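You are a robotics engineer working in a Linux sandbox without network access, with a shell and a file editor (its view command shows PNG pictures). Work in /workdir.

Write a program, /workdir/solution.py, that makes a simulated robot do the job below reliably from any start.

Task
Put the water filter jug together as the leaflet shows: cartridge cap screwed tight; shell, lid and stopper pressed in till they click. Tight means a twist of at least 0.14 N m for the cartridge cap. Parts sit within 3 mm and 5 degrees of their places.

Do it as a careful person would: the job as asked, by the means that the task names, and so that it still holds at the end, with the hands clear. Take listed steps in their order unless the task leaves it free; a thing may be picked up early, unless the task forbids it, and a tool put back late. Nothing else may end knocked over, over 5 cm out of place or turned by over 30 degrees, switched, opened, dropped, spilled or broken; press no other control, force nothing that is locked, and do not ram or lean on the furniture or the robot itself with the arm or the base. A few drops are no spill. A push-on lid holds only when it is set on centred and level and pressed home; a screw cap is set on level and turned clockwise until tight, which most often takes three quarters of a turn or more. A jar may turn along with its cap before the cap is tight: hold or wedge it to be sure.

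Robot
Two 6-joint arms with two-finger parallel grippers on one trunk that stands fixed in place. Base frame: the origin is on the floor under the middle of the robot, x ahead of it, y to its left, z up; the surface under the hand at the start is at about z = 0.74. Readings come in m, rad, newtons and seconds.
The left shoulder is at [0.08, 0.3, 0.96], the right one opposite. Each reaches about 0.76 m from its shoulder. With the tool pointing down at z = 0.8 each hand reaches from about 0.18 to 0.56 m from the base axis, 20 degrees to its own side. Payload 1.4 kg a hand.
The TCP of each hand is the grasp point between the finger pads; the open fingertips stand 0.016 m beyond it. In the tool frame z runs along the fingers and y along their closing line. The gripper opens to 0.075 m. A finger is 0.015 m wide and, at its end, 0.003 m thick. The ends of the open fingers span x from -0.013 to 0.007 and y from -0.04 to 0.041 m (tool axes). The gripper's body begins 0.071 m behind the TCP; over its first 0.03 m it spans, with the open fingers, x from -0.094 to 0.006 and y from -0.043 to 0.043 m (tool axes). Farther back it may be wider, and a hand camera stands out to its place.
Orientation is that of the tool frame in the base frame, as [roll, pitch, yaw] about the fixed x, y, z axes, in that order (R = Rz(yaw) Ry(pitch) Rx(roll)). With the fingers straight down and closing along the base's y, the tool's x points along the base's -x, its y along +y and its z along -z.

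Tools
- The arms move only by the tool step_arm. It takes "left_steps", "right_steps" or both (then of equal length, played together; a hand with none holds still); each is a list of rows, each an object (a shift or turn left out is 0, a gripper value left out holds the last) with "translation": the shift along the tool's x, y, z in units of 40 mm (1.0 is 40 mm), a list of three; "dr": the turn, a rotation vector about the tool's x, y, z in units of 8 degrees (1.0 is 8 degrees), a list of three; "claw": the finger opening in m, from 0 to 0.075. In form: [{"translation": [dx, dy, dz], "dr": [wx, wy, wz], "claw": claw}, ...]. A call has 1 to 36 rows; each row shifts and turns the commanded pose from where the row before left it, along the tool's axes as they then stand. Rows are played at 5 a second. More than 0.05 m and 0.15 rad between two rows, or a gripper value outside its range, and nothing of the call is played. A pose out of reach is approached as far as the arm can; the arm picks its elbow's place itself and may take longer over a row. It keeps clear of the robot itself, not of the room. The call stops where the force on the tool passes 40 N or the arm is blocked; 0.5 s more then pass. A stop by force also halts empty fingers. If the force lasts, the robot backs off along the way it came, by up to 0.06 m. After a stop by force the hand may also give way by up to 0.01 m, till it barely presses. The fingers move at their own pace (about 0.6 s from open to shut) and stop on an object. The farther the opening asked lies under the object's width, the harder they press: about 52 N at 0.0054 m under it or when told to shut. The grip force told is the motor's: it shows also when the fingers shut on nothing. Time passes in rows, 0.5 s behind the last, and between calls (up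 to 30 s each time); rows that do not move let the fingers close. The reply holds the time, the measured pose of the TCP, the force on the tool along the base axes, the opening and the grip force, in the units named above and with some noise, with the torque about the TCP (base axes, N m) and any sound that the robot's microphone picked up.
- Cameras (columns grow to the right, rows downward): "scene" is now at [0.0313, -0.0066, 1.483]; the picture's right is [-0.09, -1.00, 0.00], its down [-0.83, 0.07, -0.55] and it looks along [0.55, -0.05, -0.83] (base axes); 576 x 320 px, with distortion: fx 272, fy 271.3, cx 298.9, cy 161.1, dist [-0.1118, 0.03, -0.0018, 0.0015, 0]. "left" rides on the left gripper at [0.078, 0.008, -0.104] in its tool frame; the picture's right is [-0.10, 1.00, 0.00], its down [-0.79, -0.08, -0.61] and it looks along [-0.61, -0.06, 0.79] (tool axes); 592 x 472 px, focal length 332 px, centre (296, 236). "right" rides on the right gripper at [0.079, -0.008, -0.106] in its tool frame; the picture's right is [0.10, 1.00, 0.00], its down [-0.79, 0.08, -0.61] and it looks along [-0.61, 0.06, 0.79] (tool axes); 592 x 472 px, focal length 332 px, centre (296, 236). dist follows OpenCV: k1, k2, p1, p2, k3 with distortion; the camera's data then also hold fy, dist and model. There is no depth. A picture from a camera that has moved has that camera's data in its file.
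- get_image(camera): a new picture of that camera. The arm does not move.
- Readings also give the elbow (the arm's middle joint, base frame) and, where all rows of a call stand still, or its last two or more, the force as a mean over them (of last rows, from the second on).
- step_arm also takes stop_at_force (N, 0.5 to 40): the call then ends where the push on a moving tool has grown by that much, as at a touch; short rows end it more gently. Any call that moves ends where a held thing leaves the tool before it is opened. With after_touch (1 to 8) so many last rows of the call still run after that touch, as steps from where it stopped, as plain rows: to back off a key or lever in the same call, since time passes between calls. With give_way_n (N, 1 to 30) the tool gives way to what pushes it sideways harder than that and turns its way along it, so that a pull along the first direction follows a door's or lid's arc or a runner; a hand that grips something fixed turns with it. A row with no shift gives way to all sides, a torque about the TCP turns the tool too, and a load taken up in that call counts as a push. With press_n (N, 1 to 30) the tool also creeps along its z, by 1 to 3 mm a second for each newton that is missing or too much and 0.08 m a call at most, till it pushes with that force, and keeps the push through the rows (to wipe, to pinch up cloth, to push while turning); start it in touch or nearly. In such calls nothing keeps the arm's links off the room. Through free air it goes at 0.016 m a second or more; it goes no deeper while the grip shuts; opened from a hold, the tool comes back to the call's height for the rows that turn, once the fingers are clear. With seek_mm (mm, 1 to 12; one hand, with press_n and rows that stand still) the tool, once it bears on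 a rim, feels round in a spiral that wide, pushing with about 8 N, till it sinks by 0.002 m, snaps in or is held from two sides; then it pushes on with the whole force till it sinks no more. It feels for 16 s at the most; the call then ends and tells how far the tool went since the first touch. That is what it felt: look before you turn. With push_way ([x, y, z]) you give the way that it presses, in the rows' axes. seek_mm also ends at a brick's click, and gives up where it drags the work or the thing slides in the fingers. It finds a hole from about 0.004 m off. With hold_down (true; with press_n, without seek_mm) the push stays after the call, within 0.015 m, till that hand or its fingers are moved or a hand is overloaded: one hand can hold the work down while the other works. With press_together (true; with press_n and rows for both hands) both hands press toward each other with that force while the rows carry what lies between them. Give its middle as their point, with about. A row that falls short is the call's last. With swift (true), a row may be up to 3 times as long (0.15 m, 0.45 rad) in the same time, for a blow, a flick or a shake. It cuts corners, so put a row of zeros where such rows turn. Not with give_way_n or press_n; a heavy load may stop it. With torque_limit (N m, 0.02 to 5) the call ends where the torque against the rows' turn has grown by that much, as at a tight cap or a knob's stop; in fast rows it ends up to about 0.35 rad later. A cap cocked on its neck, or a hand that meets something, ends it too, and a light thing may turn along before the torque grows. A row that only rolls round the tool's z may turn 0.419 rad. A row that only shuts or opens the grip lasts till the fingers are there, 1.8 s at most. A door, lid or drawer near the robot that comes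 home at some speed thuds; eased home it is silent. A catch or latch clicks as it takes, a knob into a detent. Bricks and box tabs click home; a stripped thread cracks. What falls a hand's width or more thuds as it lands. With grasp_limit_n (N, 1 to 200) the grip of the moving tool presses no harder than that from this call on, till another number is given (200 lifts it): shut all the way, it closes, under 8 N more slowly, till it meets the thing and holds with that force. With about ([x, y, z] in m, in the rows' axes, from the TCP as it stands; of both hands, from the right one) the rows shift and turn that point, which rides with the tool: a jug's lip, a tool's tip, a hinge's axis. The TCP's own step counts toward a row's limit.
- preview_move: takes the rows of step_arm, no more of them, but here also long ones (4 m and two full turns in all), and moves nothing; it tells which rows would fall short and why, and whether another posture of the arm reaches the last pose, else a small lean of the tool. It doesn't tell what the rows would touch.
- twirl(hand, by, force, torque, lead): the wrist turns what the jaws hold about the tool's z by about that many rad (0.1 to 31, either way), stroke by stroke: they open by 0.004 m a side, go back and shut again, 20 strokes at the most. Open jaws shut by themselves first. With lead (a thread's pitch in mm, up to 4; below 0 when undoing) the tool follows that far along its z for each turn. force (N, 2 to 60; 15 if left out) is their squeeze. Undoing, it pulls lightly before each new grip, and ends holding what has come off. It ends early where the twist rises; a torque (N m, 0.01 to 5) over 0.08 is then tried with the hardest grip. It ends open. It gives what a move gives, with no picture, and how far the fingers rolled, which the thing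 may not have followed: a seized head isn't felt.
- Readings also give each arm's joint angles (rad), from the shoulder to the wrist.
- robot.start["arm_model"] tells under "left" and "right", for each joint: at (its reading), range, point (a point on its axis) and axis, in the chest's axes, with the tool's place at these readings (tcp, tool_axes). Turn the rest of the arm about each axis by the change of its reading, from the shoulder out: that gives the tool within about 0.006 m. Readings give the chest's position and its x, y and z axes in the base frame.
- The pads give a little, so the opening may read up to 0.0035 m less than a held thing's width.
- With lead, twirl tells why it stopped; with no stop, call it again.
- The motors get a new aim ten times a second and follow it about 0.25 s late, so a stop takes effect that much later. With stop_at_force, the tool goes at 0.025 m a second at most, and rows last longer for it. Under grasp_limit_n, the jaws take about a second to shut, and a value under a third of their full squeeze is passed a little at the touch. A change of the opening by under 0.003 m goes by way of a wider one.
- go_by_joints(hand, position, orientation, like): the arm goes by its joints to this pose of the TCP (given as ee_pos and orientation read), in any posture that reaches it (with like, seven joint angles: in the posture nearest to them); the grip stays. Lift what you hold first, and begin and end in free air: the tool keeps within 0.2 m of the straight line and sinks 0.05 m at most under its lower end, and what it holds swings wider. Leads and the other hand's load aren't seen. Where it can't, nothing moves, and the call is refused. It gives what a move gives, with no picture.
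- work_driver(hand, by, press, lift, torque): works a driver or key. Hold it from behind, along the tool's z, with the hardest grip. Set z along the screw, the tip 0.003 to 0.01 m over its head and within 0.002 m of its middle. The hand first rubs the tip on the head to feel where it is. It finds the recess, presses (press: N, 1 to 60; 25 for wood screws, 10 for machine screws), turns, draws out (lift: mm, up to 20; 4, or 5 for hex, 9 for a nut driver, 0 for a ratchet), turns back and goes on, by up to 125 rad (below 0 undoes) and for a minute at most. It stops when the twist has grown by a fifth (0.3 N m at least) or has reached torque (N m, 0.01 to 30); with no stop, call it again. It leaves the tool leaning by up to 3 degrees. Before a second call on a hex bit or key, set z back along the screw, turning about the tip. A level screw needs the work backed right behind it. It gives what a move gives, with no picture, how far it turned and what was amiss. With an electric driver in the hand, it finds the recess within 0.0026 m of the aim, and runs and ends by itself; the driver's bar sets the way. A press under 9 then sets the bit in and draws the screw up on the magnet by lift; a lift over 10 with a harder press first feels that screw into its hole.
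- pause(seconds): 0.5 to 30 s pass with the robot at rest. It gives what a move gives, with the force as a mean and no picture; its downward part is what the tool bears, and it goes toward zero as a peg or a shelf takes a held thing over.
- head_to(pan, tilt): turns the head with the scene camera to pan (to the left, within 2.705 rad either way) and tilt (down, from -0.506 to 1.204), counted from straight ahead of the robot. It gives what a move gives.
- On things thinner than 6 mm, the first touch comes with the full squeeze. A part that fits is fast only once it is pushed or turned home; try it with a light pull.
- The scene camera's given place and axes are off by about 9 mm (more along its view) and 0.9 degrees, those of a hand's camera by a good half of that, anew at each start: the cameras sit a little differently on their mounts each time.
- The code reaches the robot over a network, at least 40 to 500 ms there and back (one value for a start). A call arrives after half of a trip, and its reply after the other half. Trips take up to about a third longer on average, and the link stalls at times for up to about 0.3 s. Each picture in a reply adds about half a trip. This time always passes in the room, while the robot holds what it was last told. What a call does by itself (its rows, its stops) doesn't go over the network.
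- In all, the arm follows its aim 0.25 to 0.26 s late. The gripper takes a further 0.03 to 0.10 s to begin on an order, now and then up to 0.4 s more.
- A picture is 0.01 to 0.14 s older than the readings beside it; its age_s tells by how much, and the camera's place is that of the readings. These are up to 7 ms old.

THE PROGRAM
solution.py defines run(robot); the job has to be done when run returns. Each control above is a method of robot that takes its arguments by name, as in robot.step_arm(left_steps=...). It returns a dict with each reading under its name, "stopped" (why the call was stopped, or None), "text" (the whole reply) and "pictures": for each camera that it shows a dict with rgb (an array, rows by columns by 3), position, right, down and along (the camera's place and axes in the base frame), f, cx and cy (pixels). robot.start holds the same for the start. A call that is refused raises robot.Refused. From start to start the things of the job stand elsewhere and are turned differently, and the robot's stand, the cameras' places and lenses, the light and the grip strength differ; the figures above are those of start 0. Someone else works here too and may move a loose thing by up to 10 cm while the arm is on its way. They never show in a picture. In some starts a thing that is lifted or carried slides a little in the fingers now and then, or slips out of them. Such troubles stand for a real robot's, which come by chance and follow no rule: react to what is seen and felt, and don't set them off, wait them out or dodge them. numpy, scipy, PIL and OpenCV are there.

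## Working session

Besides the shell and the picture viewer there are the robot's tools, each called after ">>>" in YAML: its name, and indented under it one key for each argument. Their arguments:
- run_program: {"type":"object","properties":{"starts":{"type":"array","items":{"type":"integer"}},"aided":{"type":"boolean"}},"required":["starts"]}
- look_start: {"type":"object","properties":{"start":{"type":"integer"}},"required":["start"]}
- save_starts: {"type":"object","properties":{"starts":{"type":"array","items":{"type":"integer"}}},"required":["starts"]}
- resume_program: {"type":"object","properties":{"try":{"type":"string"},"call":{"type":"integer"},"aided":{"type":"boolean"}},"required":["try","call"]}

Start 0 reads:
time: 0.0
left_ee_pos: [0.3991, 0.302, 0.8842]
left_orientation: [3.136, 0.005, 3.141]
left_ft_force: [0.1, 0.8, 0.4]
left_wrist_torque: [0.03, 0.0, 0.02]
left_grip_width: 0.0749
left_finger_force: 0.1
left_joint angles: [-0.003, 0.469, 0.0, 1.623, 1.042, 1.576, -0.002]
left_elbow: [0.2, 0.3, 1.195]
right_ee_pos: [0.399, -0.3, 0.8836]
right_orientation: [-3.136, 0.003, -3.136]
right_ft_force: [-0.7, 0.0, -0.4]
right_wrist_torque: [0.02, 0.01, 0.02]
right_grip_width: 0.0749
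right_finger_force: 0.1
right_joint angles: [0.003, 0.473, 0.0, 1.625, 1.04, 1.576, -0.002]
right_elbow: [0.2, -0.2997, 1.1952]
chest position: [0.0002, 0.0001, 0.96]
chest axes: [[1.0, 0.0, 0.0], [0.0, 1.0, 0.0], [0.0, 0.0, 1.0]]
head pan, tilt: [-0.086, 0.986]
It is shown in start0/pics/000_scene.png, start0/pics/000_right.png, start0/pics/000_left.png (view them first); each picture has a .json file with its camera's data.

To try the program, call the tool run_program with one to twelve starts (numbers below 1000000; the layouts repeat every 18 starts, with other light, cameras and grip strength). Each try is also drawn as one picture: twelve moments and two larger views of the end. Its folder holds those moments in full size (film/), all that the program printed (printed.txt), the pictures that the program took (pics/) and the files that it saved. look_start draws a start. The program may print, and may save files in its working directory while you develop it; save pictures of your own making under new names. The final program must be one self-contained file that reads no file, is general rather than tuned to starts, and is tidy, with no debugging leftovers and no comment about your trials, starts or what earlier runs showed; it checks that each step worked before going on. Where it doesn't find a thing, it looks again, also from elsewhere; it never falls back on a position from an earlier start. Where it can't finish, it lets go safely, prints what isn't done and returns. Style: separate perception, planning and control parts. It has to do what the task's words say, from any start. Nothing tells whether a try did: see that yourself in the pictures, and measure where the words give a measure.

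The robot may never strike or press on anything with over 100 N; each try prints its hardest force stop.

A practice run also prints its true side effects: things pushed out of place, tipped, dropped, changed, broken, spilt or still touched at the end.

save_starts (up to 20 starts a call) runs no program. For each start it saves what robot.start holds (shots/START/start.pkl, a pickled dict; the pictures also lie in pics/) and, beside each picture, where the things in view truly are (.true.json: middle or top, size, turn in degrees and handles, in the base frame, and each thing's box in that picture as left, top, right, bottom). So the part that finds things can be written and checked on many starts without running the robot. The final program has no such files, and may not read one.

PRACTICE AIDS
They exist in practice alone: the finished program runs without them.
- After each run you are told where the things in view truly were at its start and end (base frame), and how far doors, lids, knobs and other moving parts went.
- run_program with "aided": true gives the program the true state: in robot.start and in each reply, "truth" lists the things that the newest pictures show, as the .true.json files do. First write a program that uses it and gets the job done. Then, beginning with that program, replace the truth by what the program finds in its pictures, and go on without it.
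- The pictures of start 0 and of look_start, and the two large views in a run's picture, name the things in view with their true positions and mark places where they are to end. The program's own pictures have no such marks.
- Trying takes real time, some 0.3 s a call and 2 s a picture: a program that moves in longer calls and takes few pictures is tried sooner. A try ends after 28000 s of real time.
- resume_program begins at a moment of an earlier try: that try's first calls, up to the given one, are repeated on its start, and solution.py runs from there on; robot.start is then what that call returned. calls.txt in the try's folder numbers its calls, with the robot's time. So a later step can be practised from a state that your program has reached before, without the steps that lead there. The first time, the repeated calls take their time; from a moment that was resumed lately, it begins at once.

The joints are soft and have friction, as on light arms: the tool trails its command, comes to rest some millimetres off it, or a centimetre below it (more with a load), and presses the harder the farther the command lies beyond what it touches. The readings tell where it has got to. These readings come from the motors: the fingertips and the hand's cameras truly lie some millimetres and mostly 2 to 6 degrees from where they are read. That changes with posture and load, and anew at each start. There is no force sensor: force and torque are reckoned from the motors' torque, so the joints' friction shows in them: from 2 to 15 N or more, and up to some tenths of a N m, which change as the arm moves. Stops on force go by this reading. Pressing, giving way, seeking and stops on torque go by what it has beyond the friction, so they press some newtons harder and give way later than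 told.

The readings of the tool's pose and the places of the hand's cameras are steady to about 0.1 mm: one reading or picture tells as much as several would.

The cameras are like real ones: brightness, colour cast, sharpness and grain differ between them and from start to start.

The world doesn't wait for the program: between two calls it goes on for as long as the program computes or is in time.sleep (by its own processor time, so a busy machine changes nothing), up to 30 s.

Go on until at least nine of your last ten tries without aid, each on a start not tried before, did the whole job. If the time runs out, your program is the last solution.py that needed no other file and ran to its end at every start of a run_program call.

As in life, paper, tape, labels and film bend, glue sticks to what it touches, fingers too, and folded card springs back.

```bash
cd /workdir && ls -laR . | head -50 && cat start0/pics/*.json; nproc; free -g; python3 -c "import cv2, scipy, numpy; print(cv2.__version__, scipy.__version__, numpy.__version__)"; pip list 2>/dev/null
```

```text
.:
total 16
drwxr-xr-x  4 agent agent 4096 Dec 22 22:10 .
drwxr-xr-x 22 root  root  4096 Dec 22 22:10 ..
drwxr-xr-x  2 agent agent 4096 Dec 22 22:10 pics
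drwxr-xr-x  3 agent agent 4096 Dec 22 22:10 start0

./pics:
total 8
drwxr-xr-x 2 agent agent 4096 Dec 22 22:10 .
drwxr-xr-x 4 agent agent 4096 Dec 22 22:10 ..

./start0:
total 12
drwxr-xr-x 3 agent agent 4096 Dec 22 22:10 .
drwxr-xr-x 4 agent agent 4096 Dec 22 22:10 ..
drwxr-xr-x 2 agent agent 4096 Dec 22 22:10 pics

./start0/pics:
total 980
drwxr-xr-x 2 agent agent   4096 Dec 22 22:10 .
drwxr-xr-x 3 agent agent   4096 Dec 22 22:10 ..
-rw-r--r-- 1 agent agent    198 Jan  1  1970 000_left.json
-rw-r--r-- 1 agent agent 380704 Jan  1  1970 000_left.png
-rw-r--r-- 1 agent agent    198 Jan  1  1970 000_right.json
-rw-r--r-- 1 agent agent 351835 Jan  1  1970 000_right.png
-rw-r--r-- 1 agent agent    273 Jan  1  1970 000_scene.json
-rw-r--r-- 1 agent agent 246751 Jan  1  1970 000_scene.png
{"position": [0.3209, 0.3085, 0.9877], "right": [0.097, 0.9953, 0.0055], "down": [0.7842, -0.0798, 0.6153], "along": [0.6129, -0.0554, -0.7882], "f": 331.6, "cx": 296.0, "cy": 236.0, "age_s": 0.039}{"position": [0.3192, -0.3074, 0.989], "right": [-0.1024, 0.9947, -0.0067], "down": [0.7847, 0.085, 0.6141], "along": [0.6114, 0.0577, -0.7892], "f": 331.6, "cx": 296.0, "cy": 236.0, "age_s": 0.027}{"position": [0.0313, -0.0066, 1.483], "right": [-0.0852, -0.9964, 0.0], "down": [-0.8312, 0.071, -0.5514], "along": [0.5494, -0.047, -0.8342], "f": 272.0, "cx": 298.9, "cy": 161.1, "fy": 271.3, "dist": [-0.1118, 0.03, -0.0018, 0.0015, 0], "model": "radial", "age_s": 0.05}2
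               total        used        free      shared  buff/cache   available
Mem:               3           0           3           0           0           3
Swap:              0           0           0
4.12.0 1.16.1 2.3.5
```

View /workdir/start0/pics/000_scene.png

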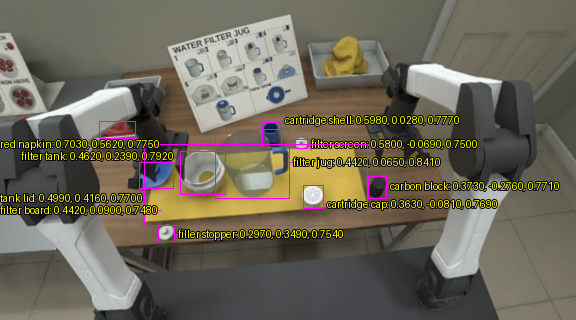

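View /workdir/start0/pics/000_right.png

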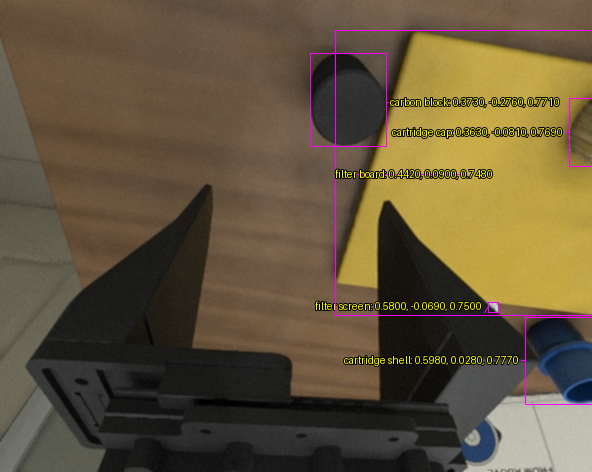

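View /workdir/start0/pics/000_left.png

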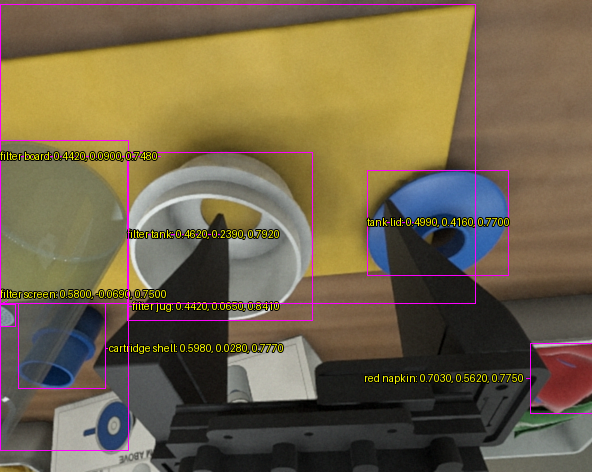

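>>> save_starts:
  starts: [0,1,2,3,4,5,6,7,8,9,10,11,12,13,14,15,16,17]

```text
shots/0: start.pkl, pics/000_scene.true.json, pics/000_right.true.json, pics/000_left.true.json
shots/1: start.pkl, pics/000_scene.true.json, pics/000_right.true.json, pics/000_left.true.json
shots/2: start.pkl, pics/000_scene.true.json, pics/000_right.true.json, pics/000_left.true.json
shots/3: start.pkl, pics/000_scene.true.json, pics/000_right.true.json, pics/000_left.true.json
shots/4: start.pkl, pics/000_scene.true.json, pics/000_right.true.json, pics/000_left.true.json
shots/5: start.pkl, pics/000_scene.true.json, pics/000_right.true.json, pics/000_left.true.json
shots/6: start.pkl, pics/000_scene.true.json, pics/000_right.true.json, pics/000_left.true.json
shots/7: start.pkl, pics/000_scene.true.json, pics/000_right.true.json, pics/000_left.true.json
shots/8: start.pkl, pics/000_scene.true.json, pics/000_right.true.json, pics/000_left.true.json
shots/9: start.pkl, pics/000_scene.true.json, pics/000_right.true.json, pics/000_left.true.json
shots/10: start.pkl, pics/000_scene.true.json, pics/000_right.true.json, pics/000_left.true.json
shots/11: start.pkl, pics/000_scene.true.json, pics/000_right.true.json, pics/000_left.true.json
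shots/12: start.pkl, pics/000_scene.true.json, pics/000_right.true.json, pics/000_left.true.json
shots/13: start.pkl, pics/000_scene.true.json, pics/000_right.true.json, pics/000_left.true.json
shots/14: start.pkl, pics/000_scene.true.json, pics/000_right.true.json, pics/000_left.true.json
shots/15: start.pkl, pics/000_scene.true.json, pics/000_right.true.json, pics/000_left.true.json
shots/16: start.pkl, pics/000_scene.true.json, pics/000_right.true.json, pics/000_left.true.json
shots/17: start.pkl, pics/000_scene.true.json, pics/000_right.true.json, pics/000_left.true.json
```

>>> look_start:
  start: 0

```text
time: 0.0
left_ee_pos: [0.3991, 0.302, 0.8842]
left_orientation: [3.136, 0.005, 3.141]
left_ft_force: [0.1, 0.8, 0.4]
left_wrist_torque: [0.03, 0.0, 0.02]
left_grip_width: 0.0749
left_finger_force: 0.1
left_joint angles: [-0.003, 0.469, 0.0, 1.623, 1.042, 1.576, -0.002]
left_elbow: [0.2, 0.3, 1.195]
right_ee_pos: [0.399, -0.3, 0.8836]
right_orientation: [-3.136, 0.003, -3.136]
right_ft_force: [-0.7, 0.0, -0.4]
right_wrist_torque: [0.02, 0.01, 0.02]
right_grip_width: 0.0749
right_finger_force: 0.1
right_joint angles: [0.003, 0.473, 0.0, 1.625, 1.04, 1.576, -0.002]
right_elbow: [0.2, -0.2997, 1.1952]
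chest position: [0.0002, 0.0001, 0.96]
chest axes: [[1.0, 0.0, 0.0], [0.0, 1.0, 0.0], [0.0, 0.0, 1.0]]
head pan, tilt: [-0.086, 0.986]
pictures: runs/002_start0/pics/000_scene.png, runs/002_start0/pics/000_right.png, runs/002_start0/pics/000_left.png
```

```bash
cd /workdir && ls -R shots/0 runs; cat shots/0/pics/000_scene.true.json; echo; python3 -c "
import pickle
d=pickle.load(open('shots/0/start.pkl','rb'))
for k,v in d.items():
    if k=='pictures':
        for c,p in v.items(): print(c,{a:(b if a!='rgb' else b.shape) for a,b in p.items()})
    else: print(k,repr(v))
"; python3 --version; python3 -c "
import importlib
for m in ['torch','sklearn','skimage','matplotlib','numba','mujoco','jax']:
    try: importlib.import_module(m); print(m,'ok')
    except Exception as e: print(m,'no')
"; which gcc g++ cc
```

```text
runs:
002_start0

runs/002_start0:
pics

runs/002_start0/pics:
000_left.json
000_left.png
000_right.json
000_right.png
000_scene.json
000_scene.png

shots/0:
pics
start.pkl

shots/0/pics:
000_left.json
000_left.png
000_left.true.json
000_right.json
000_right.png
000_right.true.json
000_scene.json
000_scene.png
000_scene.true.json
{"time_s": 0.0, "things": [{"name": "filter tank", "centre": [0.462, 0.239, 0.792], "size": [0.134, 0.134, 0.072], "yaw": 175.0, "tilt": 0, "foot_top_z": [0.756, 0.828], "box": [180, 151, 225, 194]}, {"name": "carbon block", "centre": [0.373, -0.276, 0.771], "size": [0.042, 0.042, 0.062], "yaw": 171.0, "tilt": 0, "foot_top_z": [0.74, 0.802], "box": [368, 176, 386, 198]}, {"name": "filter screen", "centre": [0.58, -0.069, 0.75], "size": [0.042, 0.042, 0.02], "yaw": 124.0, "tilt": 0, "foot_top_z": [0.74, 0.76], "box": [295, 139, 307, 148]}, {"name": "cartridge shell", "centre": [0.598, 0.028, 0.777], "size": [0.062, 0.062, 0.075],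 "yaw": 41.0, "tilt": 0, "foot_top_z": [0.74, 0.815], "box": [262, 122, 281, 147]}, {"name": "cartridge cap", "centre": [0.363, -0.081, 0.769], "size": [0.059, 0.059, 0.026], "yaw": 75.0, "tilt": 0, "foot_top_z": [0.756, 0.782], "box": [303, 185, 323, 208]}, {"name": "tank lid", "centre": [0.499, 0.416, 0.77], "size": [0.12, 0.12, 0.028], "yaw": -107.0, "tilt": 0, "foot_top_z": [0.756, 0.784], "box": [139, 162, 173, 188]}, {"name": "filler stopper", "centre": [0.297, 0.349, 0.754], "size": [0.044, 0.044, 0.029], "yaw": -112.0, "tilt": 0, "foot_top_z": [0.74, 0.769], "box": [158, 225, 174, 241]}, {"name": "filter jug", "centre": [0.442, 0.065, 0.841], "size": [0.178, 0.129, 0.17], "yaw": -90.0, "tilt": 0, "foot_top_z": [0.756, 0.926], "box": [215, 129, 289, 198]}, {"name": "filter board", "centre": [0.442, 0.09, 0.748], "size": [0.66, 0.22, 0.016], "yaw": -90.0, "tilt": 0, "foot_top_z": [0.74, 0.756], "box": [144, 144, 367, 225]}, {"name": "red napkin", "centre": [0.703, 0.562, 0.775], "corners": [[0.637, 0.542, 0.759], [0.705, 0.465, 0.776], [0.83, 0.563, 0.763], [0.685, 0.671, 0.754]], "top_z": 0.816, "own_corners": [[0.661, 0.551, 0.753], [0.752, 0.497, 0.746], [0.83, 0.563, 0.763], [0.657, 0.668, 0.745]], "lies_open": 0.4, "box": [99, 121, 135, 138]}]}
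stopped None
text 'time: 0.0\nleft_ee_pos: [0.3991, 0.302, 0.8842]\nleft_orientation: [3.136, 0.005, 3.141]\nleft_ft_force: [0.1, 0.8, 0.4]\nleft_wrist_torque: [0.03, 0.0, 0.02]\nleft_grip_width: 0.0749\nleft_finger_force: 0.1\nleft_joint angles: [-0.003, 0.469, 0.0, 1.623, 1.042, 1.576, -0.002]\nleft_elbow: [0.2, 0.3, 1.195]\nright_ee_pos: [0.399, -0.3, 0.8836]\nright_orientation: [-3.136, 0.003, -3.136]\nright_ft_force: [-0.7, 0.0, -0.4]\nright_wrist_torque: [0.02, 0.01, 0.02]\nright_grip_width: 0.0749\nright_finger_force: 0.1\nright_joint angles: [0.003, 0.473, 0.0, 1.625, 1.04, 1.576, -0.002]\nright_elbow: [0.2, -0.2997, 1.1952]\nchest position: [0.0002, 0.0001, 0.96]\nchest axes: [[1.0, 0.0, 0.0], [0.0, 1.0, 0.0], [0.0, 0.0, 1.0]]\nhead pan, tilt: [-0.086, 0.986]'
time 0.0
left_ee_pos [0.3991, 0.302, 0.8842]
left_orientation [3.136, 0.005, 3.141]
left_ft_force [0.1, 0.8, 0.4]
left_wrist_torque [0.03, 0.0, 0.02]
left_grip_width 0.0749
left_finger_force 0.1
left_joint angles [-0.003, 0.469, 0.0, 1.623, 1.042, 1.576, -0.002]
left_elbow [0.2, 0.3, 1.195]
right_ee_pos [0.399, -0.3, 0.8836]
right_orientation [-3.136, 0.003, -3.136]
right_ft_force [-0.7, 0.0, -0.4]
right_wrist_torque [0.02, 0.01, 0.02]
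right_grip_width 0.0749
right_finger_force 0.1
right_joint angles [0.003, 0.473, 0.0, 1.625, 1.04, 1.576, -0.002]
right_elbow [0.2, -0.2997, 1.1952]
chest position [0.0002, 0.0001, 0.96]
chest axes [[1.0, 0.0, 0.0], [0.0, 1.0, 0.0], [0.0, 0.0, 1.0]]
head pan, tilt [-0.086, 0.986]
scene {'position': array([ 0.0313, -0.0066,  1.483 ]), 'right': array([-0.0852, -0.9964,  0.    ]), 'down': array([-0.8312,  0.071 , -0.5514]), 'along': array([ 0.5494, -0.047 , -0.8342]), 'f': 272.0, 'cx': 298.9, 'cy': 161.1, 'fy': 271.3, 'dist': array([-0.1118,  0.03  , -0.0018,  0.0015,  0.    ]), 'model': 'radial', 'age_s': 0.05, 'rgb': (320, 576, 3)}
right {'position': array([ 0.3192, -0.3074,  0.989 ]), 'right': array([-0.1024,  0.9947, -0.0067]), 'down': array([0.7847, 0.085 , 0.6141]), 'along': array([ 0.6114,  0.0577, -0.7892]), 'f': 331.6, 'cx': 296.0, 'cy': 236.0, 'age_s': 0.027, 'rgb': (472, 592, 3)}
left {'position': array([0.3209, 0.3085, 0.9877]), 'right': array([0.097 , 0.9953, 0.0055]), 'down': array([ 0.7842, -0.0798,  0.6153]), 'along': array([ 0.6129, -0.0554, -0.7882]), 'f': 331.6, 'cx': 296.0, 'cy': 236.0, 'age_s': 0.039, 'rgb': (472, 592, 3)}
arm_model {'left': {'at': [-0.00297, 0.47037, 0.0, 1.62385, 1.04196, 1.5769, -0.00227], 'range': [[-2.58309, 3.01942], [-1.53589, 2.05949], [0.0, 0.0], [0.03491, 3.05433], [-1.53589, 1.53589], [0.03491, 3.10669], [-2.05949, 2.05949]], 'point': [[0.06, 0.3, -0.0409], [0.08, 0.3, 0.0], [0.08, 0.3, 0.0], [0.1996, 0.3004, 0.2353], [0.4418, 0.3011, 0.1648], [0.4817, 0.3013, 0.0911], [0.4424, 0.3014, 0.0555]], 'axis': [[0.0, 0.0, -1.0], [-0.003, 1.0, 0.0], [0.0, 0.0, 0.0], [-0.003, 1.0, 0.0], [-0.003, 1.0, 0.0], [1.0, 0.003, 0.0054], [-0.0054, -0.0061, 1.0]], 'slides': [False, False, False, False, False, False, False], 'tcp': [0.3991, 0.3021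, -0.0757], 'tool_axes': [[-1.0, -0.0008, -0.0054], [-0.0008, 1.0, 0.0061], [0.0054, 0.0061, -1.0]]}, 'right': {'at': [0.00314, 0.47264, 0.0, 1.62438, 1.04109, 1.57638, -0.00244], 'range': [[-2.58309, 3.01942], [-1.53589, 2.05949], [0.0, 0.0], [0.03491, 3.05433], [-1.53589, 1.53589], [0.03491, 3.10669], [-2.05949, 2.05949]], 'point': [[0.06, -0.3, -0.0409], [0.08, -0.2999, 0.0], [0.08, -0.2999, 0.0], [0.2002, -0.2995, 0.2351], [0.4422, -0.2988, 0.1639], [0.4819, -0.2987, 0.0901], [0.4426, -0.299, 0.0546]], 'axis': [[0.0, 0.0, 1.0], [-0.0031, 1.0, 0.0], [0.0, 0.0, 0.0], [-0.0031, 1.0, 0.0], [-0.0031, 1.0, 0.0], [-1.0, -0.0031, -0.0036], [0.0036, -0.0057, -1.0]], 'slides': [False, False, False, False, False, False, False], 'tcp': [0.399, -0.3, -0.0765], 'tool_axes': [[-1.0, -0.0055, -0.0036], [-0.0055, 1.0, -0.0057], [0.0036, -0.0057, -1.0]]}}
Python 3.13.15
torch no
sklearn no
skimage no
matplotlib no
numba no
mujoco ok
jax nowhich: no gcc in (/usr/local/sbin:/usr/local/bin:/usr/sbin:/usr/bin:/sbin:/bin)
which: no g++ in (/usr/local/sbin:/usr/local/bin:/usr/sbin:/usr/bin:/sbin:/bin)
which: no cc in (/usr/local/sbin:/usr/local/bin:/usr/sbin:/usr/bin:/sbin:/bin)
```

```bash
cd /workdir && mkdir -p tmp && python3 -c "
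import pickle,cv2,numpy as np,json
ims=[]
for s in range(18):
    d=pickle.load(open(f'shots/{s}/start.pkl','rb'))
    im=d['pictures']['scene']['rgb'][:,:,::-1].copy()
    print(s,im.shape,d['pictures']['scene']['position'],d['head pan, tilt'],d['left_ee_pos'],d['right_ee_pos'],d['chest position'],d['pictures']['scene']['f'],d['pictures']['left']['f'],d['pictures']['left']['rgb'].shape)
    cv2.putText(im,str(s),(5,20),0,0.7,(0,0,255),2)
    ims.append(im)
    if s==0: cv2.imwrite('tmp/leaf0.png',cv2.resize(im[0:260,120:420],None,fx=5,fy=5,interpolation=cv2.INTER_CUBIC))
cv2.imwrite('tmp/all_a.png',np.vstack([np.hstack(ims[i*3:i*3+3]) for i in range(3)]))
cv2.imwrite('tmp/all_b.png',np.vstack([np.hstack(ims[9+i*3:9+i*3+3]) for i in range(3)]))
"

```

```text
0 (320, 576, 3) [ 0.0313 -0.0066  1.483 ] [-0.086, 0.986] [0.3991, 0.302, 0.8842] [0.399, -0.3, 0.8836] [0.0002, 0.0001, 0.96] 272.0 331.6 (472, 592, 3)
1 (320, 576, 3) [0.0324 0.0078 1.4844] [0.098, 0.969] [0.3992, 0.3022, 0.882] [0.3992, -0.3001, 0.8839] [0.0002, 0.0002, 0.9599] 229.1 331.6 (472, 592, 3)
2 (320, 576, 3) [0.0269 0.0089 1.4789] [0.122, 1.042] [0.3979, 0.2999, 0.884] [0.398, -0.2978, 0.8836] [-0.0002, 0.0001, 0.9602] 242.9 331.6 (472, 592, 3)
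3 (320, 576, 3) [0.0209 0.0079 1.4735] [0.117, 1.119] [0.3994, 0.3002, 0.8837] [0.3979, -0.2997, 0.8833] [0.0, 0.0001, 0.96] 252.4 331.6 (472, 592, 3)
4 (320, 576, 3) [0.0147 0.0168 1.4701] [0.271, 1.171] [0.3982, 0.3006, 0.8837] [0.3992, -0.2982, 0.8837] [0.0001, 0.0002, 0.9602] 236.1 331.6 (472, 592, 3)
5 (320, 576, 3) [ 0.0227 -0.003   1.4746] [-0.044, 1.101] [0.4033, 0.3022, 0.8835] [0.3971, -0.3023, 0.8832] [-0.0001, -0.0, 0.96] 289.6 331.6 (472, 592, 3)
6 (320, 576, 3) [0.0193 0.0244 1.4754] [0.358, 1.089] [0.2756, 0.5842, 0.8863] [0.3979, -0.3002, 0.8832] [0.0001, -0.0, 0.9599] 293.7 331.6 (472, 592, 3)
7 (320, 576, 3) [0.0137 0.0284 1.4723] [0.445, 1.134] [0.3992, 0.2995, 0.8835] [0.3977, -0.3023, 0.8833] [-0.0001, 0.0, 0.9599] 241.9 331.6 (472, 592, 3)
8 (320, 576, 3) [0.0344 0.0144 1.4878] [0.178, 0.927] [0.3916, 0.2999, 0.8892] [0.3924, -0.3013, 0.8842] [-0.0001, 0.0, 0.96] 280.2 331.6 (472, 592, 3)
9 (320, 576, 3) [0.0161 0.0032 1.4694] [0.051, 1.182] [0.3996, 0.3005, 0.883] [0.3991, -0.2998, 0.8833] [0.0, -0.0001, 0.9601] 262.8 331.6 (472, 592, 3)
10 (320, 576, 3) [0.0187 0.0258 1.4753] [0.379, 1.091] [0.3992, 0.3, 0.8837] [0.3923, -0.3001, 0.884] [0.0, 0.0002, 0.9599] 279.7 331.6 (472, 592, 3)
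11 (320, 576, 3) [0.0233 0.0018 1.475 ] [0.026, 1.096] [0.4024, 0.2988, 0.8834] [0.3984, -0.3, 0.8833] [-0.0001, 0.0, 0.9601] 253.0 331.6 (472, 592, 3)
12 (320, 576, 3) [0.0185 0.0058 1.4714] [0.089, 1.15] [0.3994, 0.302, 0.8839] [0.3328, -0.5344, 0.8852] [-0.0001, -0.0, 0.96] 288.6 331.6 (472, 592, 3)
13 (320, 576, 3) [ 0.0106 -0.03    1.4708] [-0.487, 1.159] [0.3999, 0.3026, 0.8839] [0.3981, -0.302, 0.8837] [-0.0, -0.0002, 0.9599] 235.8 331.6 (472, 592, 3)
14 (320, 576, 3) [0.0196 0.0183 1.4741] [0.271, 1.11] [0.4004, 0.3005, 0.883] [0.4027, -0.3025, 0.8833] [-0.0, 0.0, 0.96] 306.8 331.6 (472, 592, 3)
15 (320, 576, 3) [0.0208 0.0248 1.4768] [0.356, 1.07] [0.3979, 0.2994, 0.8832] [0.3987, -0.2997, 0.8836] [0.0001, 0.0002, 0.9599] 308.0 331.6 (472, 592, 3)
16 (320, 576, 3) [0.0228 0.0218 1.4777] [0.307, 1.059] [0.2848, 0.5726, 0.8893] [0.3987, -0.3019, 0.8833] [-0.0, -0.0, 0.9601] 305.4 331.6 (472, 592, 3)
17 (320, 576, 3) [0.017  0.0123 1.4684] [0.194, 1.168] [0.3054, 0.5597, 0.8851] [0.398, -0.3002, 0.8838] [-0.0, 0.0001, 0.9601] 249.3 331.6 (472, 592, 3)
```

View /workdir/tmp/leaf0.png

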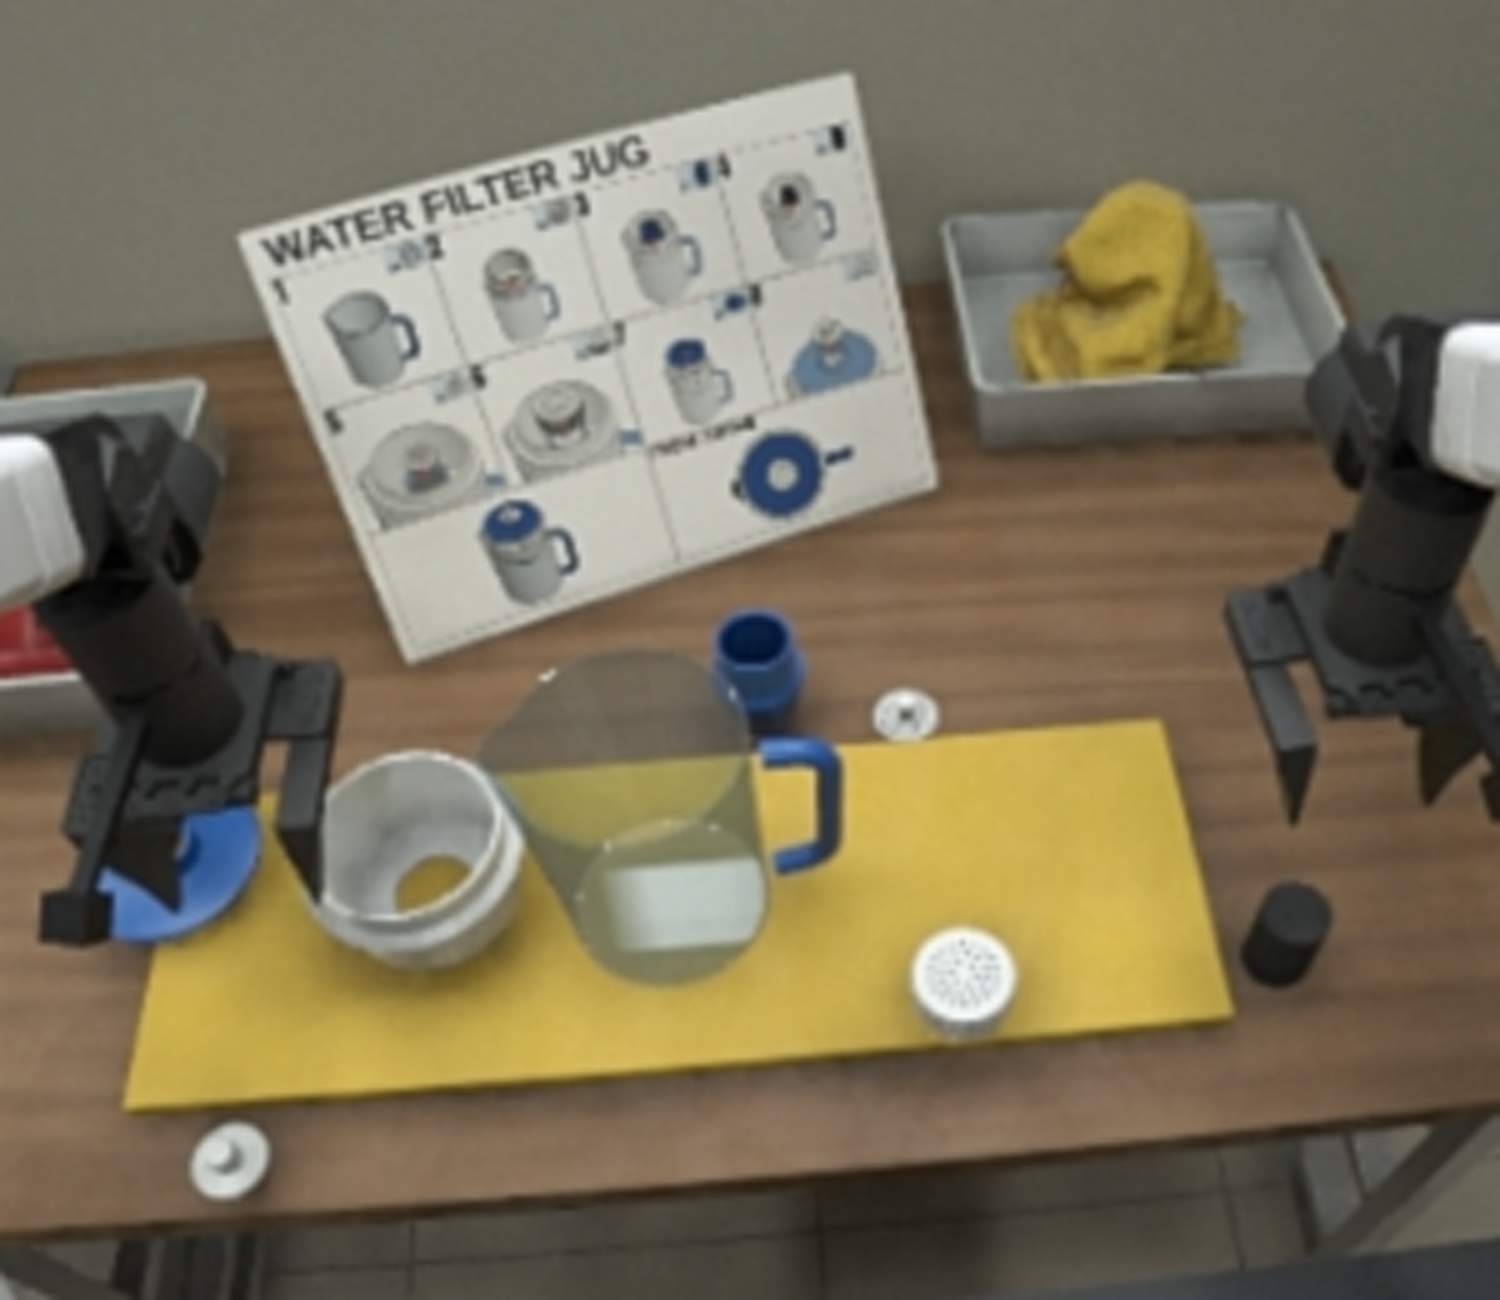

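View /workdir/tmp/all_a.png

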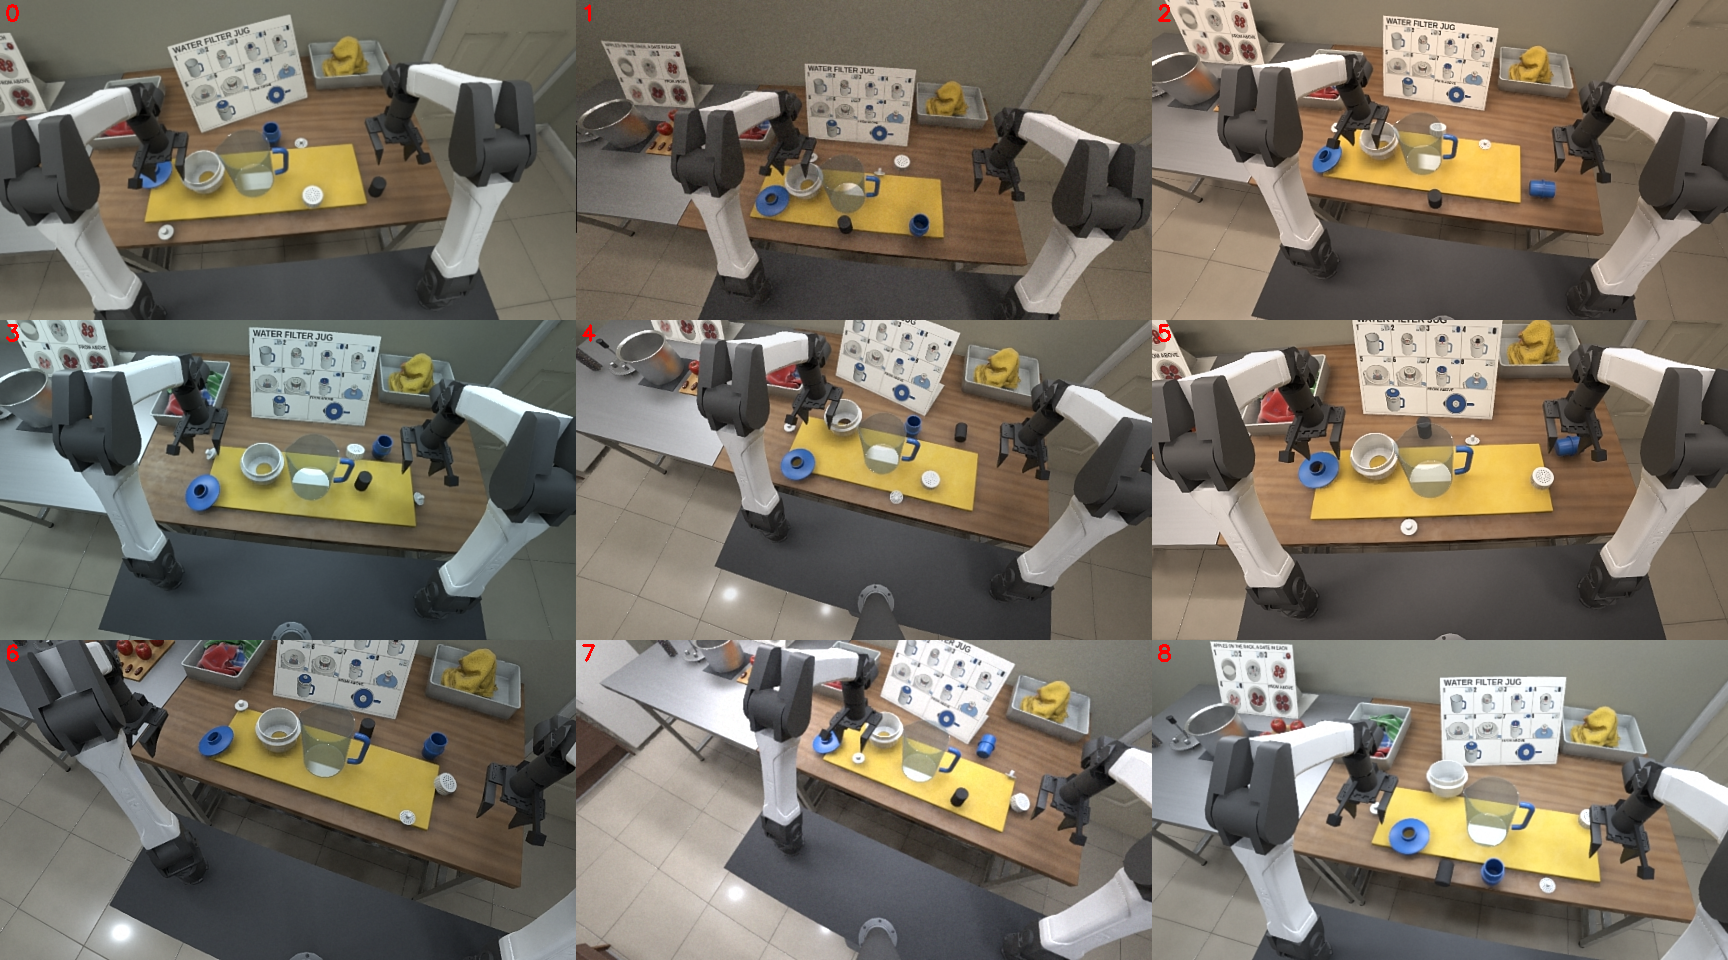

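View /workdir/tmp/all_b.png

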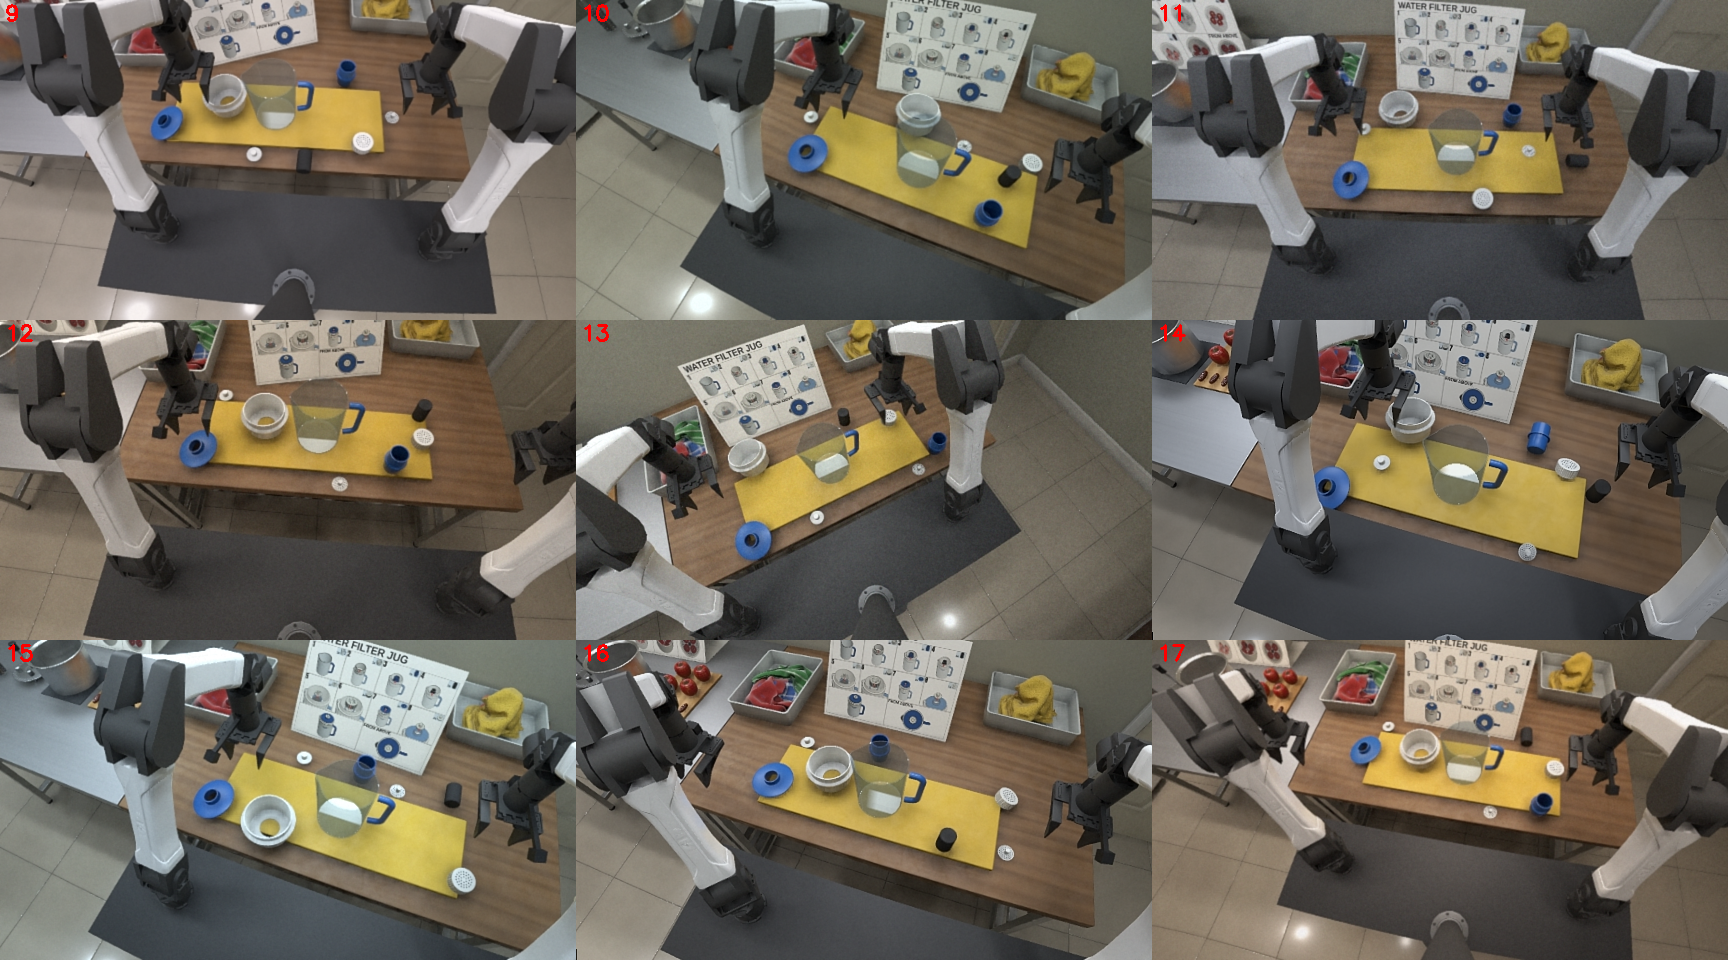

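```bash
cd /workdir && cat > tmp/tab.py <<'E'
import json,collections
T=collections.defaultdict(dict)
for s in range(18):
    for c in ['scene','left','right']:
        for t in json.load(open(f'shots/{s}/pics/000_{c}.true.json'))['things']:
            T[t['name']][s]=t
for n,d in T.items():
    if n.split()[0] not in ('filter','carbon','cartridge','tank','filler'): print(n,len(d)); continue
    print(n, set(k for t in d.values() for k in t), set(tuple(t['size']) for t in d.values()))
    print('  '+' | '.join(f"{s}: {t['centre'][0]:.3f} {t['centre'][1]:.3f} z{t['foot_top_z'][0]:.3f} y{t['yaw']:.0f} t{t['tilt']:.0f}" for s,t in d.items()))
E
python3 tmp/tab.py
```

```text
filter tank {'tilt', 'yaw', 'centre', 'foot_top_z', 'size', 'name', 'box'} {(0.134, 0.134, 0.072)}
  0: 0.462 0.239 z0.756 y175 t0 | 1: 0.422 0.295 z0.756 y-90 t0 | 2: 0.472 0.295 z0.756 y-90 t0 | 3: 0.422 0.145 z0.756 y-90 t0 | 4: 0.498 0.259 z0.756 y81 t0 | 5: 0.448 0.192 z0.756 y-84 t0 | 6: 0.522 0.295 z0.756 y-90 t0 | 7: 0.564 0.258 z0.756 y-104 t0 | 8: 0.642 0.142 z0.737 y-3 t11 | 9: 0.472 0.245 z0.756 y-90 t0 | 10: 0.548 0.097 z0.737 y95 t10 | 11: 0.561 0.188 z0.740 y91 t0 | 12: 0.522 0.145 z0.756 y-90 t0 | 13: 0.547 0.182 z0.738 y180 t10 | 14: 0.476 0.259 z0.736 y86 t13 | 15: 0.300 0.201 z0.756 y82 t0 | 16: 0.472 0.295 z0.756 y-90 t0 | 17: 0.472 0.195 z0.756 y-90 t0
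carbon block {'tilt', 'yaw', 'centre', 'foot_top_z', 'size', 'name', 'box'} {(0.042, 0.042, 0.062)}
  0: 0.373 -0.276 z0.740 y171 t0 | 1: 0.283 0.127 z0.756 y-161 t0 | 2: 0.301 0.077 z0.740 y-87 t0 | 3: 0.401 -0.169 z0.756 y15 t0 | 4: 0.570 -0.167 z0.731 y90 t90 | 5: 0.559 0.057 z0.740 y-125 t0 | 6: 0.639 0.052 z0.740 y-80 t0 | 7: 0.422 -0.070 z0.756 y-116 t0 | 8: 0.330 0.087 z0.736 y-91 t90 | 9: 0.285 -0.006 z0.731 y88 t90 | 10: 0.448 -0.199 z0.756 y93 t0 | 11: 0.392 -0.401 z0.733 y-3 t90 | 12: 0.593 -0.317 z0.756 y-113 t0 | 13: 0.558 -0.184 z0.740 y-50 t0 | 14: 0.414 -0.266 z0.740 y-148 t0 | 15: 0.566 -0.241 z0.731 y90 t90 | 16: 0.362 -0.056 z0.756 y-40 t0 | 17: 0.619 -0.163 z0.736 y93 t90
filter screen {'tilt', 'yaw', 'centre', 'foot_top_z', 'size', 'name', 'box'} {(0.042, 0.042, 0.02)}
  0: 0.580 -0.069 z0.740 y124 t0 | 1: 0.511 0.039 z0.733 y57 t46 | 2: 0.536 -0.062 z0.756 y33 t0 | 3: 0.378 -0.362 z0.737 y-70 t24 | 4: 0.266 0.011 z0.735 y-142 t29 | 5: 0.524 -0.087 z0.739 y-176 t24 | 6: 0.397 -0.129 z0.756 y145 t0 | 7: 0.611 -0.220 z0.735 y-106 t46 | 8: 0.354 -0.195 z0.740 y138 t0 | 9: 0.461 -0.276 z0.740 y-151 t0 | 10: 0.525 -0.066 z0.740 y-131 t0 | 11: 0.425 -0.245 z0.756 y-166 t0 | 12: 0.351 -0.080 z0.740 y-127 t0 | 13: 0.253 -0.326 z0.740 y86 t0 | 14: 0.214 -0.120 z0.738 y-99 t27 | 15: 0.535 -0.091 z0.740 y-167 t0 | 16: 0.395 -0.221 z0.740 y-168 t0 | 17: 0.311 -0.067 z0.740 y-59 t0
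cartridge shell {'tilt', 'yaw', 'centre', 'foot_top_z', 'size', 'name', 'box'} {(0.062, 0.062, 0.075)}
  0: 0.598 0.028 z0.740 y41 t0 | 1: 0.301 -0.102 z0.756 y171 t0 | 2: 0.382 -0.253 z0.722 y11 t81 | 3: 0.542 -0.237 z0.740 y36 t0 | 4: 0.532 0.012 z0.740 y125 t0 | 5: 0.479 -0.373 z0.728 y-173 t81 | 6: 0.644 -0.156 z0.740 y-159 t0 | 7: 0.678 -0.105 z0.728 y85 t81 | 8: 0.350 -0.039 z0.740 y-169 t0 | 9: 0.594 -0.125 z0.740 y-166 t0 | 10: 0.318 -0.161 z0.756 y-166 t0 | 11: 0.548 -0.196 z0.740 y-62 t0 | 12: 0.411 -0.223 z0.756 y-4 t0 | 13: 0.295 -0.421 z0.740 y127 t0 | 14: 0.531 -0.092 z0.728 y89 t81 | 15: 0.546 0.017 z0.740 y101 t0 | 16: 0.599 0.190 z0.740 y125 t0 | 17: 0.340 -0.212 z0.756 y-4 t0
cartridge cap {'tilt', 'yaw', 'centre', 'foot_top_z', 'size', 'name', 'box'} {(0.059, 0.059, 0.026)}
  0: 0.363 -0.081 z0.756 y75 t0 | 1: 0.562 -0.043 z0.740 y13 t0 | 2: 0.572 0.113 z0.736 y47 t20 | 3: 0.525 -0.150 z0.739 y92 t19 | 4: 0.348 -0.084 z0.756 y8 t0 | 5: 0.375 -0.270 z0.756 y6 t0 | 6: 0.537 -0.212 z0.738 y-169 t19 | 7: 0.507 -0.269 z0.739 y10 t16 | 8: 0.578 -0.317 z0.756 y78 t0 | 9: 0.350 -0.171 z0.756 y-7 t0 | 10: 0.534 -0.264 z0.740 y134 t0 | 11: 0.259 -0.089 z0.739 y96 t19 | 12: 0.503 -0.315 z0.756 y-135 t0 | 13: 0.478 -0.330 z0.756 y73 t0 | 14: 0.463 -0.182 z0.737 y-164 t28 | 15: 0.323 -0.287 z0.756 y-112 t0 | 16: 0.552 -0.200 z0.738 y110 t19 | 17: 0.492 -0.262 z0.756 y36 t0
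tank lid {'tilt', 'yaw', 'centre', 'foot_top_z', 'size', 'name'} {(0.12, 0.12, 0.028)}
  0: 0.499 0.416 z0.756 y-107 t0 | 1: 0.348 0.402 z0.756 y-90 t0 | 2: 0.397 0.476 z0.733 y69 t17 | 3: 0.320 0.324 z0.735 y-58 t13 | 4: 0.297 0.364 z0.756 y58 t0 | 5: 0.430 0.365 z0.756 y64 t0 | 6: 0.442 0.474 z0.730 y53 t18 | 7: 0.458 0.443 z0.736 y-172 t13 | 8: 0.424 0.212 z0.756 y176 t0 | 9: 0.388 0.430 z0.737 y-92 t16 | 10: 0.316 0.350 z0.740 y87 t10 | 11: 0.306 0.312 z0.738 y103 t11 | 12: 0.420 0.332 z0.736 y-64 t13 | 13: 0.277 0.262 z0.734 y92 t11 | 14: 0.235 0.405 z0.733 y-171 t12 | 15: 0.325 0.379 z0.733 y43 t14 | 16: 0.406 0.453 z0.756 y-107 t0 | 17: 0.460 0.399 z0.734 y27 t12
filler stopper {'tilt', 'yaw', 'centre', 'foot_top_z', 'size', 'name'} {(0.044, 0.044, 0.029)}
  0: 0.297 0.349 z0.740 y-112 t0 | 1: 0.553 0.314 z0.740 y-38 t0 | 2: 0.537 0.498 z0.740 y131 t0 | 3: 0.464 0.337 z0.732 y121 t39 | 4: 0.442 0.461 z0.740 y135 t0 | 5: 0.254 0.098 z0.740 y124 t0 | 6: 0.598 0.461 z0.756 y77 t0 | 7: 0.432 0.297 z0.756 y-128 t0 | 8: 0.508 0.347 z0.740 y50 t0 | 9: 0.303 0.141 z0.740 y-178 t0 | 10: 0.441 0.409 z0.740 y62 t0 | 11: 0.487 0.300 z0.756 y73 t0 | 12: 0.627 0.291 z0.740 y37 t0 | 13: 0.256 0.053 z0.740 y-134 t0 | 14: 0.342 0.294 z0.756 y176 t0 | 15: 0.546 0.194 z0.740 y102 t0 | 16: 0.577 0.422 z0.740 y148 t0 | 17: 0.581 0.350 z0.740 y3 t0
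filter jug {'tilt', 'yaw', 'centre', 'foot_top_z', 'size', 'name', 'box'} {(0.178, 0.129, 0.17)}
  0: 0.442 0.065 z0.756 y-90 t0 | 1: 0.392 0.115 z0.756 y-90 t0 | 2: 0.442 0.115 z0.756 y-90 t0 | 3: 0.392 -0.035 z0.756 y-90 t0 | 4: 0.392 0.065 z0.756 y-90 t0 | 5: 0.392 0.015 z0.756 y-90 t0 | 6: 0.492 0.115 z0.756 y-90 t0 | 7: 0.492 0.065 z0.756 y-90 t0 | 8: 0.492 -0.035 z0.756 y-90 t0 | 9: 0.442 0.065 z0.756 y-90 t0 | 10: 0.392 0.015 z0.756 y-90 t0 | 11: 0.392 -0.035 z0.756 y-90 t0 | 12: 0.492 -0.035 z0.756 y-90 t0 | 13: 0.392 -0.085 z0.756 y-90 t0 | 14: 0.342 0.065 z0.756 y-90 t0 | 15: 0.392 0.015 z0.756 y-90 t0 | 16: 0.442 0.115 z0.756 y-90 t0 | 17: 0.442 0.015 z0.756 y-90 t0
filter board {'tilt', 'yaw', 'centre', 'foot_top_z', 'size', 'name', 'box'} {(0.66, 0.22, 0.016)}
  0: 0.442 0.090 z0.740 y-90 t0 | 1: 0.392 0.140 z0.740 y-90 t0 | 2: 0.442 0.140 z0.740 y-90 t0 | 3: 0.392 -0.010 z0.740 y-90 t0 | 4: 0.392 0.090 z0.740 y-90 t0 | 5: 0.392 0.040 z0.740 y-90 t0 | 7: 0.492 0.090 z0.740 y-90 t0 | 8: 0.492 -0.010 z0.740 y-90 t0 | 9: 0.442 0.090 z0.740 y-90 t0 | 10: 0.392 0.040 z0.740 y-90 t0 | 11: 0.392 -0.010 z0.740 y-90 t0 | 12: 0.492 -0.010 z0.740 y-90 t0 | 13: 0.392 -0.060 z0.740 y-90 t0 | 14: 0.342 0.090 z0.740 y-90 t0 | 15: 0.392 0.040 z0.740 y-90 t0 | 17: 0.442 0.040 z0.740 y-90 t0
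red napkin 15
filter leaflet {'tilt', 'yaw', 'centre', 'foot_top_z', 'size', 'name', 'box'} {(0.42, 0.193, 0.265)}
  1: 0.753 0.147 z0.740 y-91 t0 | 2: 0.816 0.155 z0.740 y-93 t0 | 3: 0.749 0.024 z0.740 y-89 t0 | 4: 0.773 0.149 z0.740 y-107 t0 | 5: 0.723 0.042 z0.740 y-96 t0 | 7: 0.821 0.143 z0.740 y-103 t0 | 9: 0.786 0.200 z0.740 y-70 t0 | 10: 0.761 0.072 z0.740 y-81 t0 | 13: 0.751 0.038 z0.740 y-93 t0 | 14: 0.674 0.203 z0.740 y-91 t0 | 15: 0.721 0.056 z0.740 y-94 t0
blue tea towel 7
linen basket 8
green dish cloth 3
pitted date 1
```

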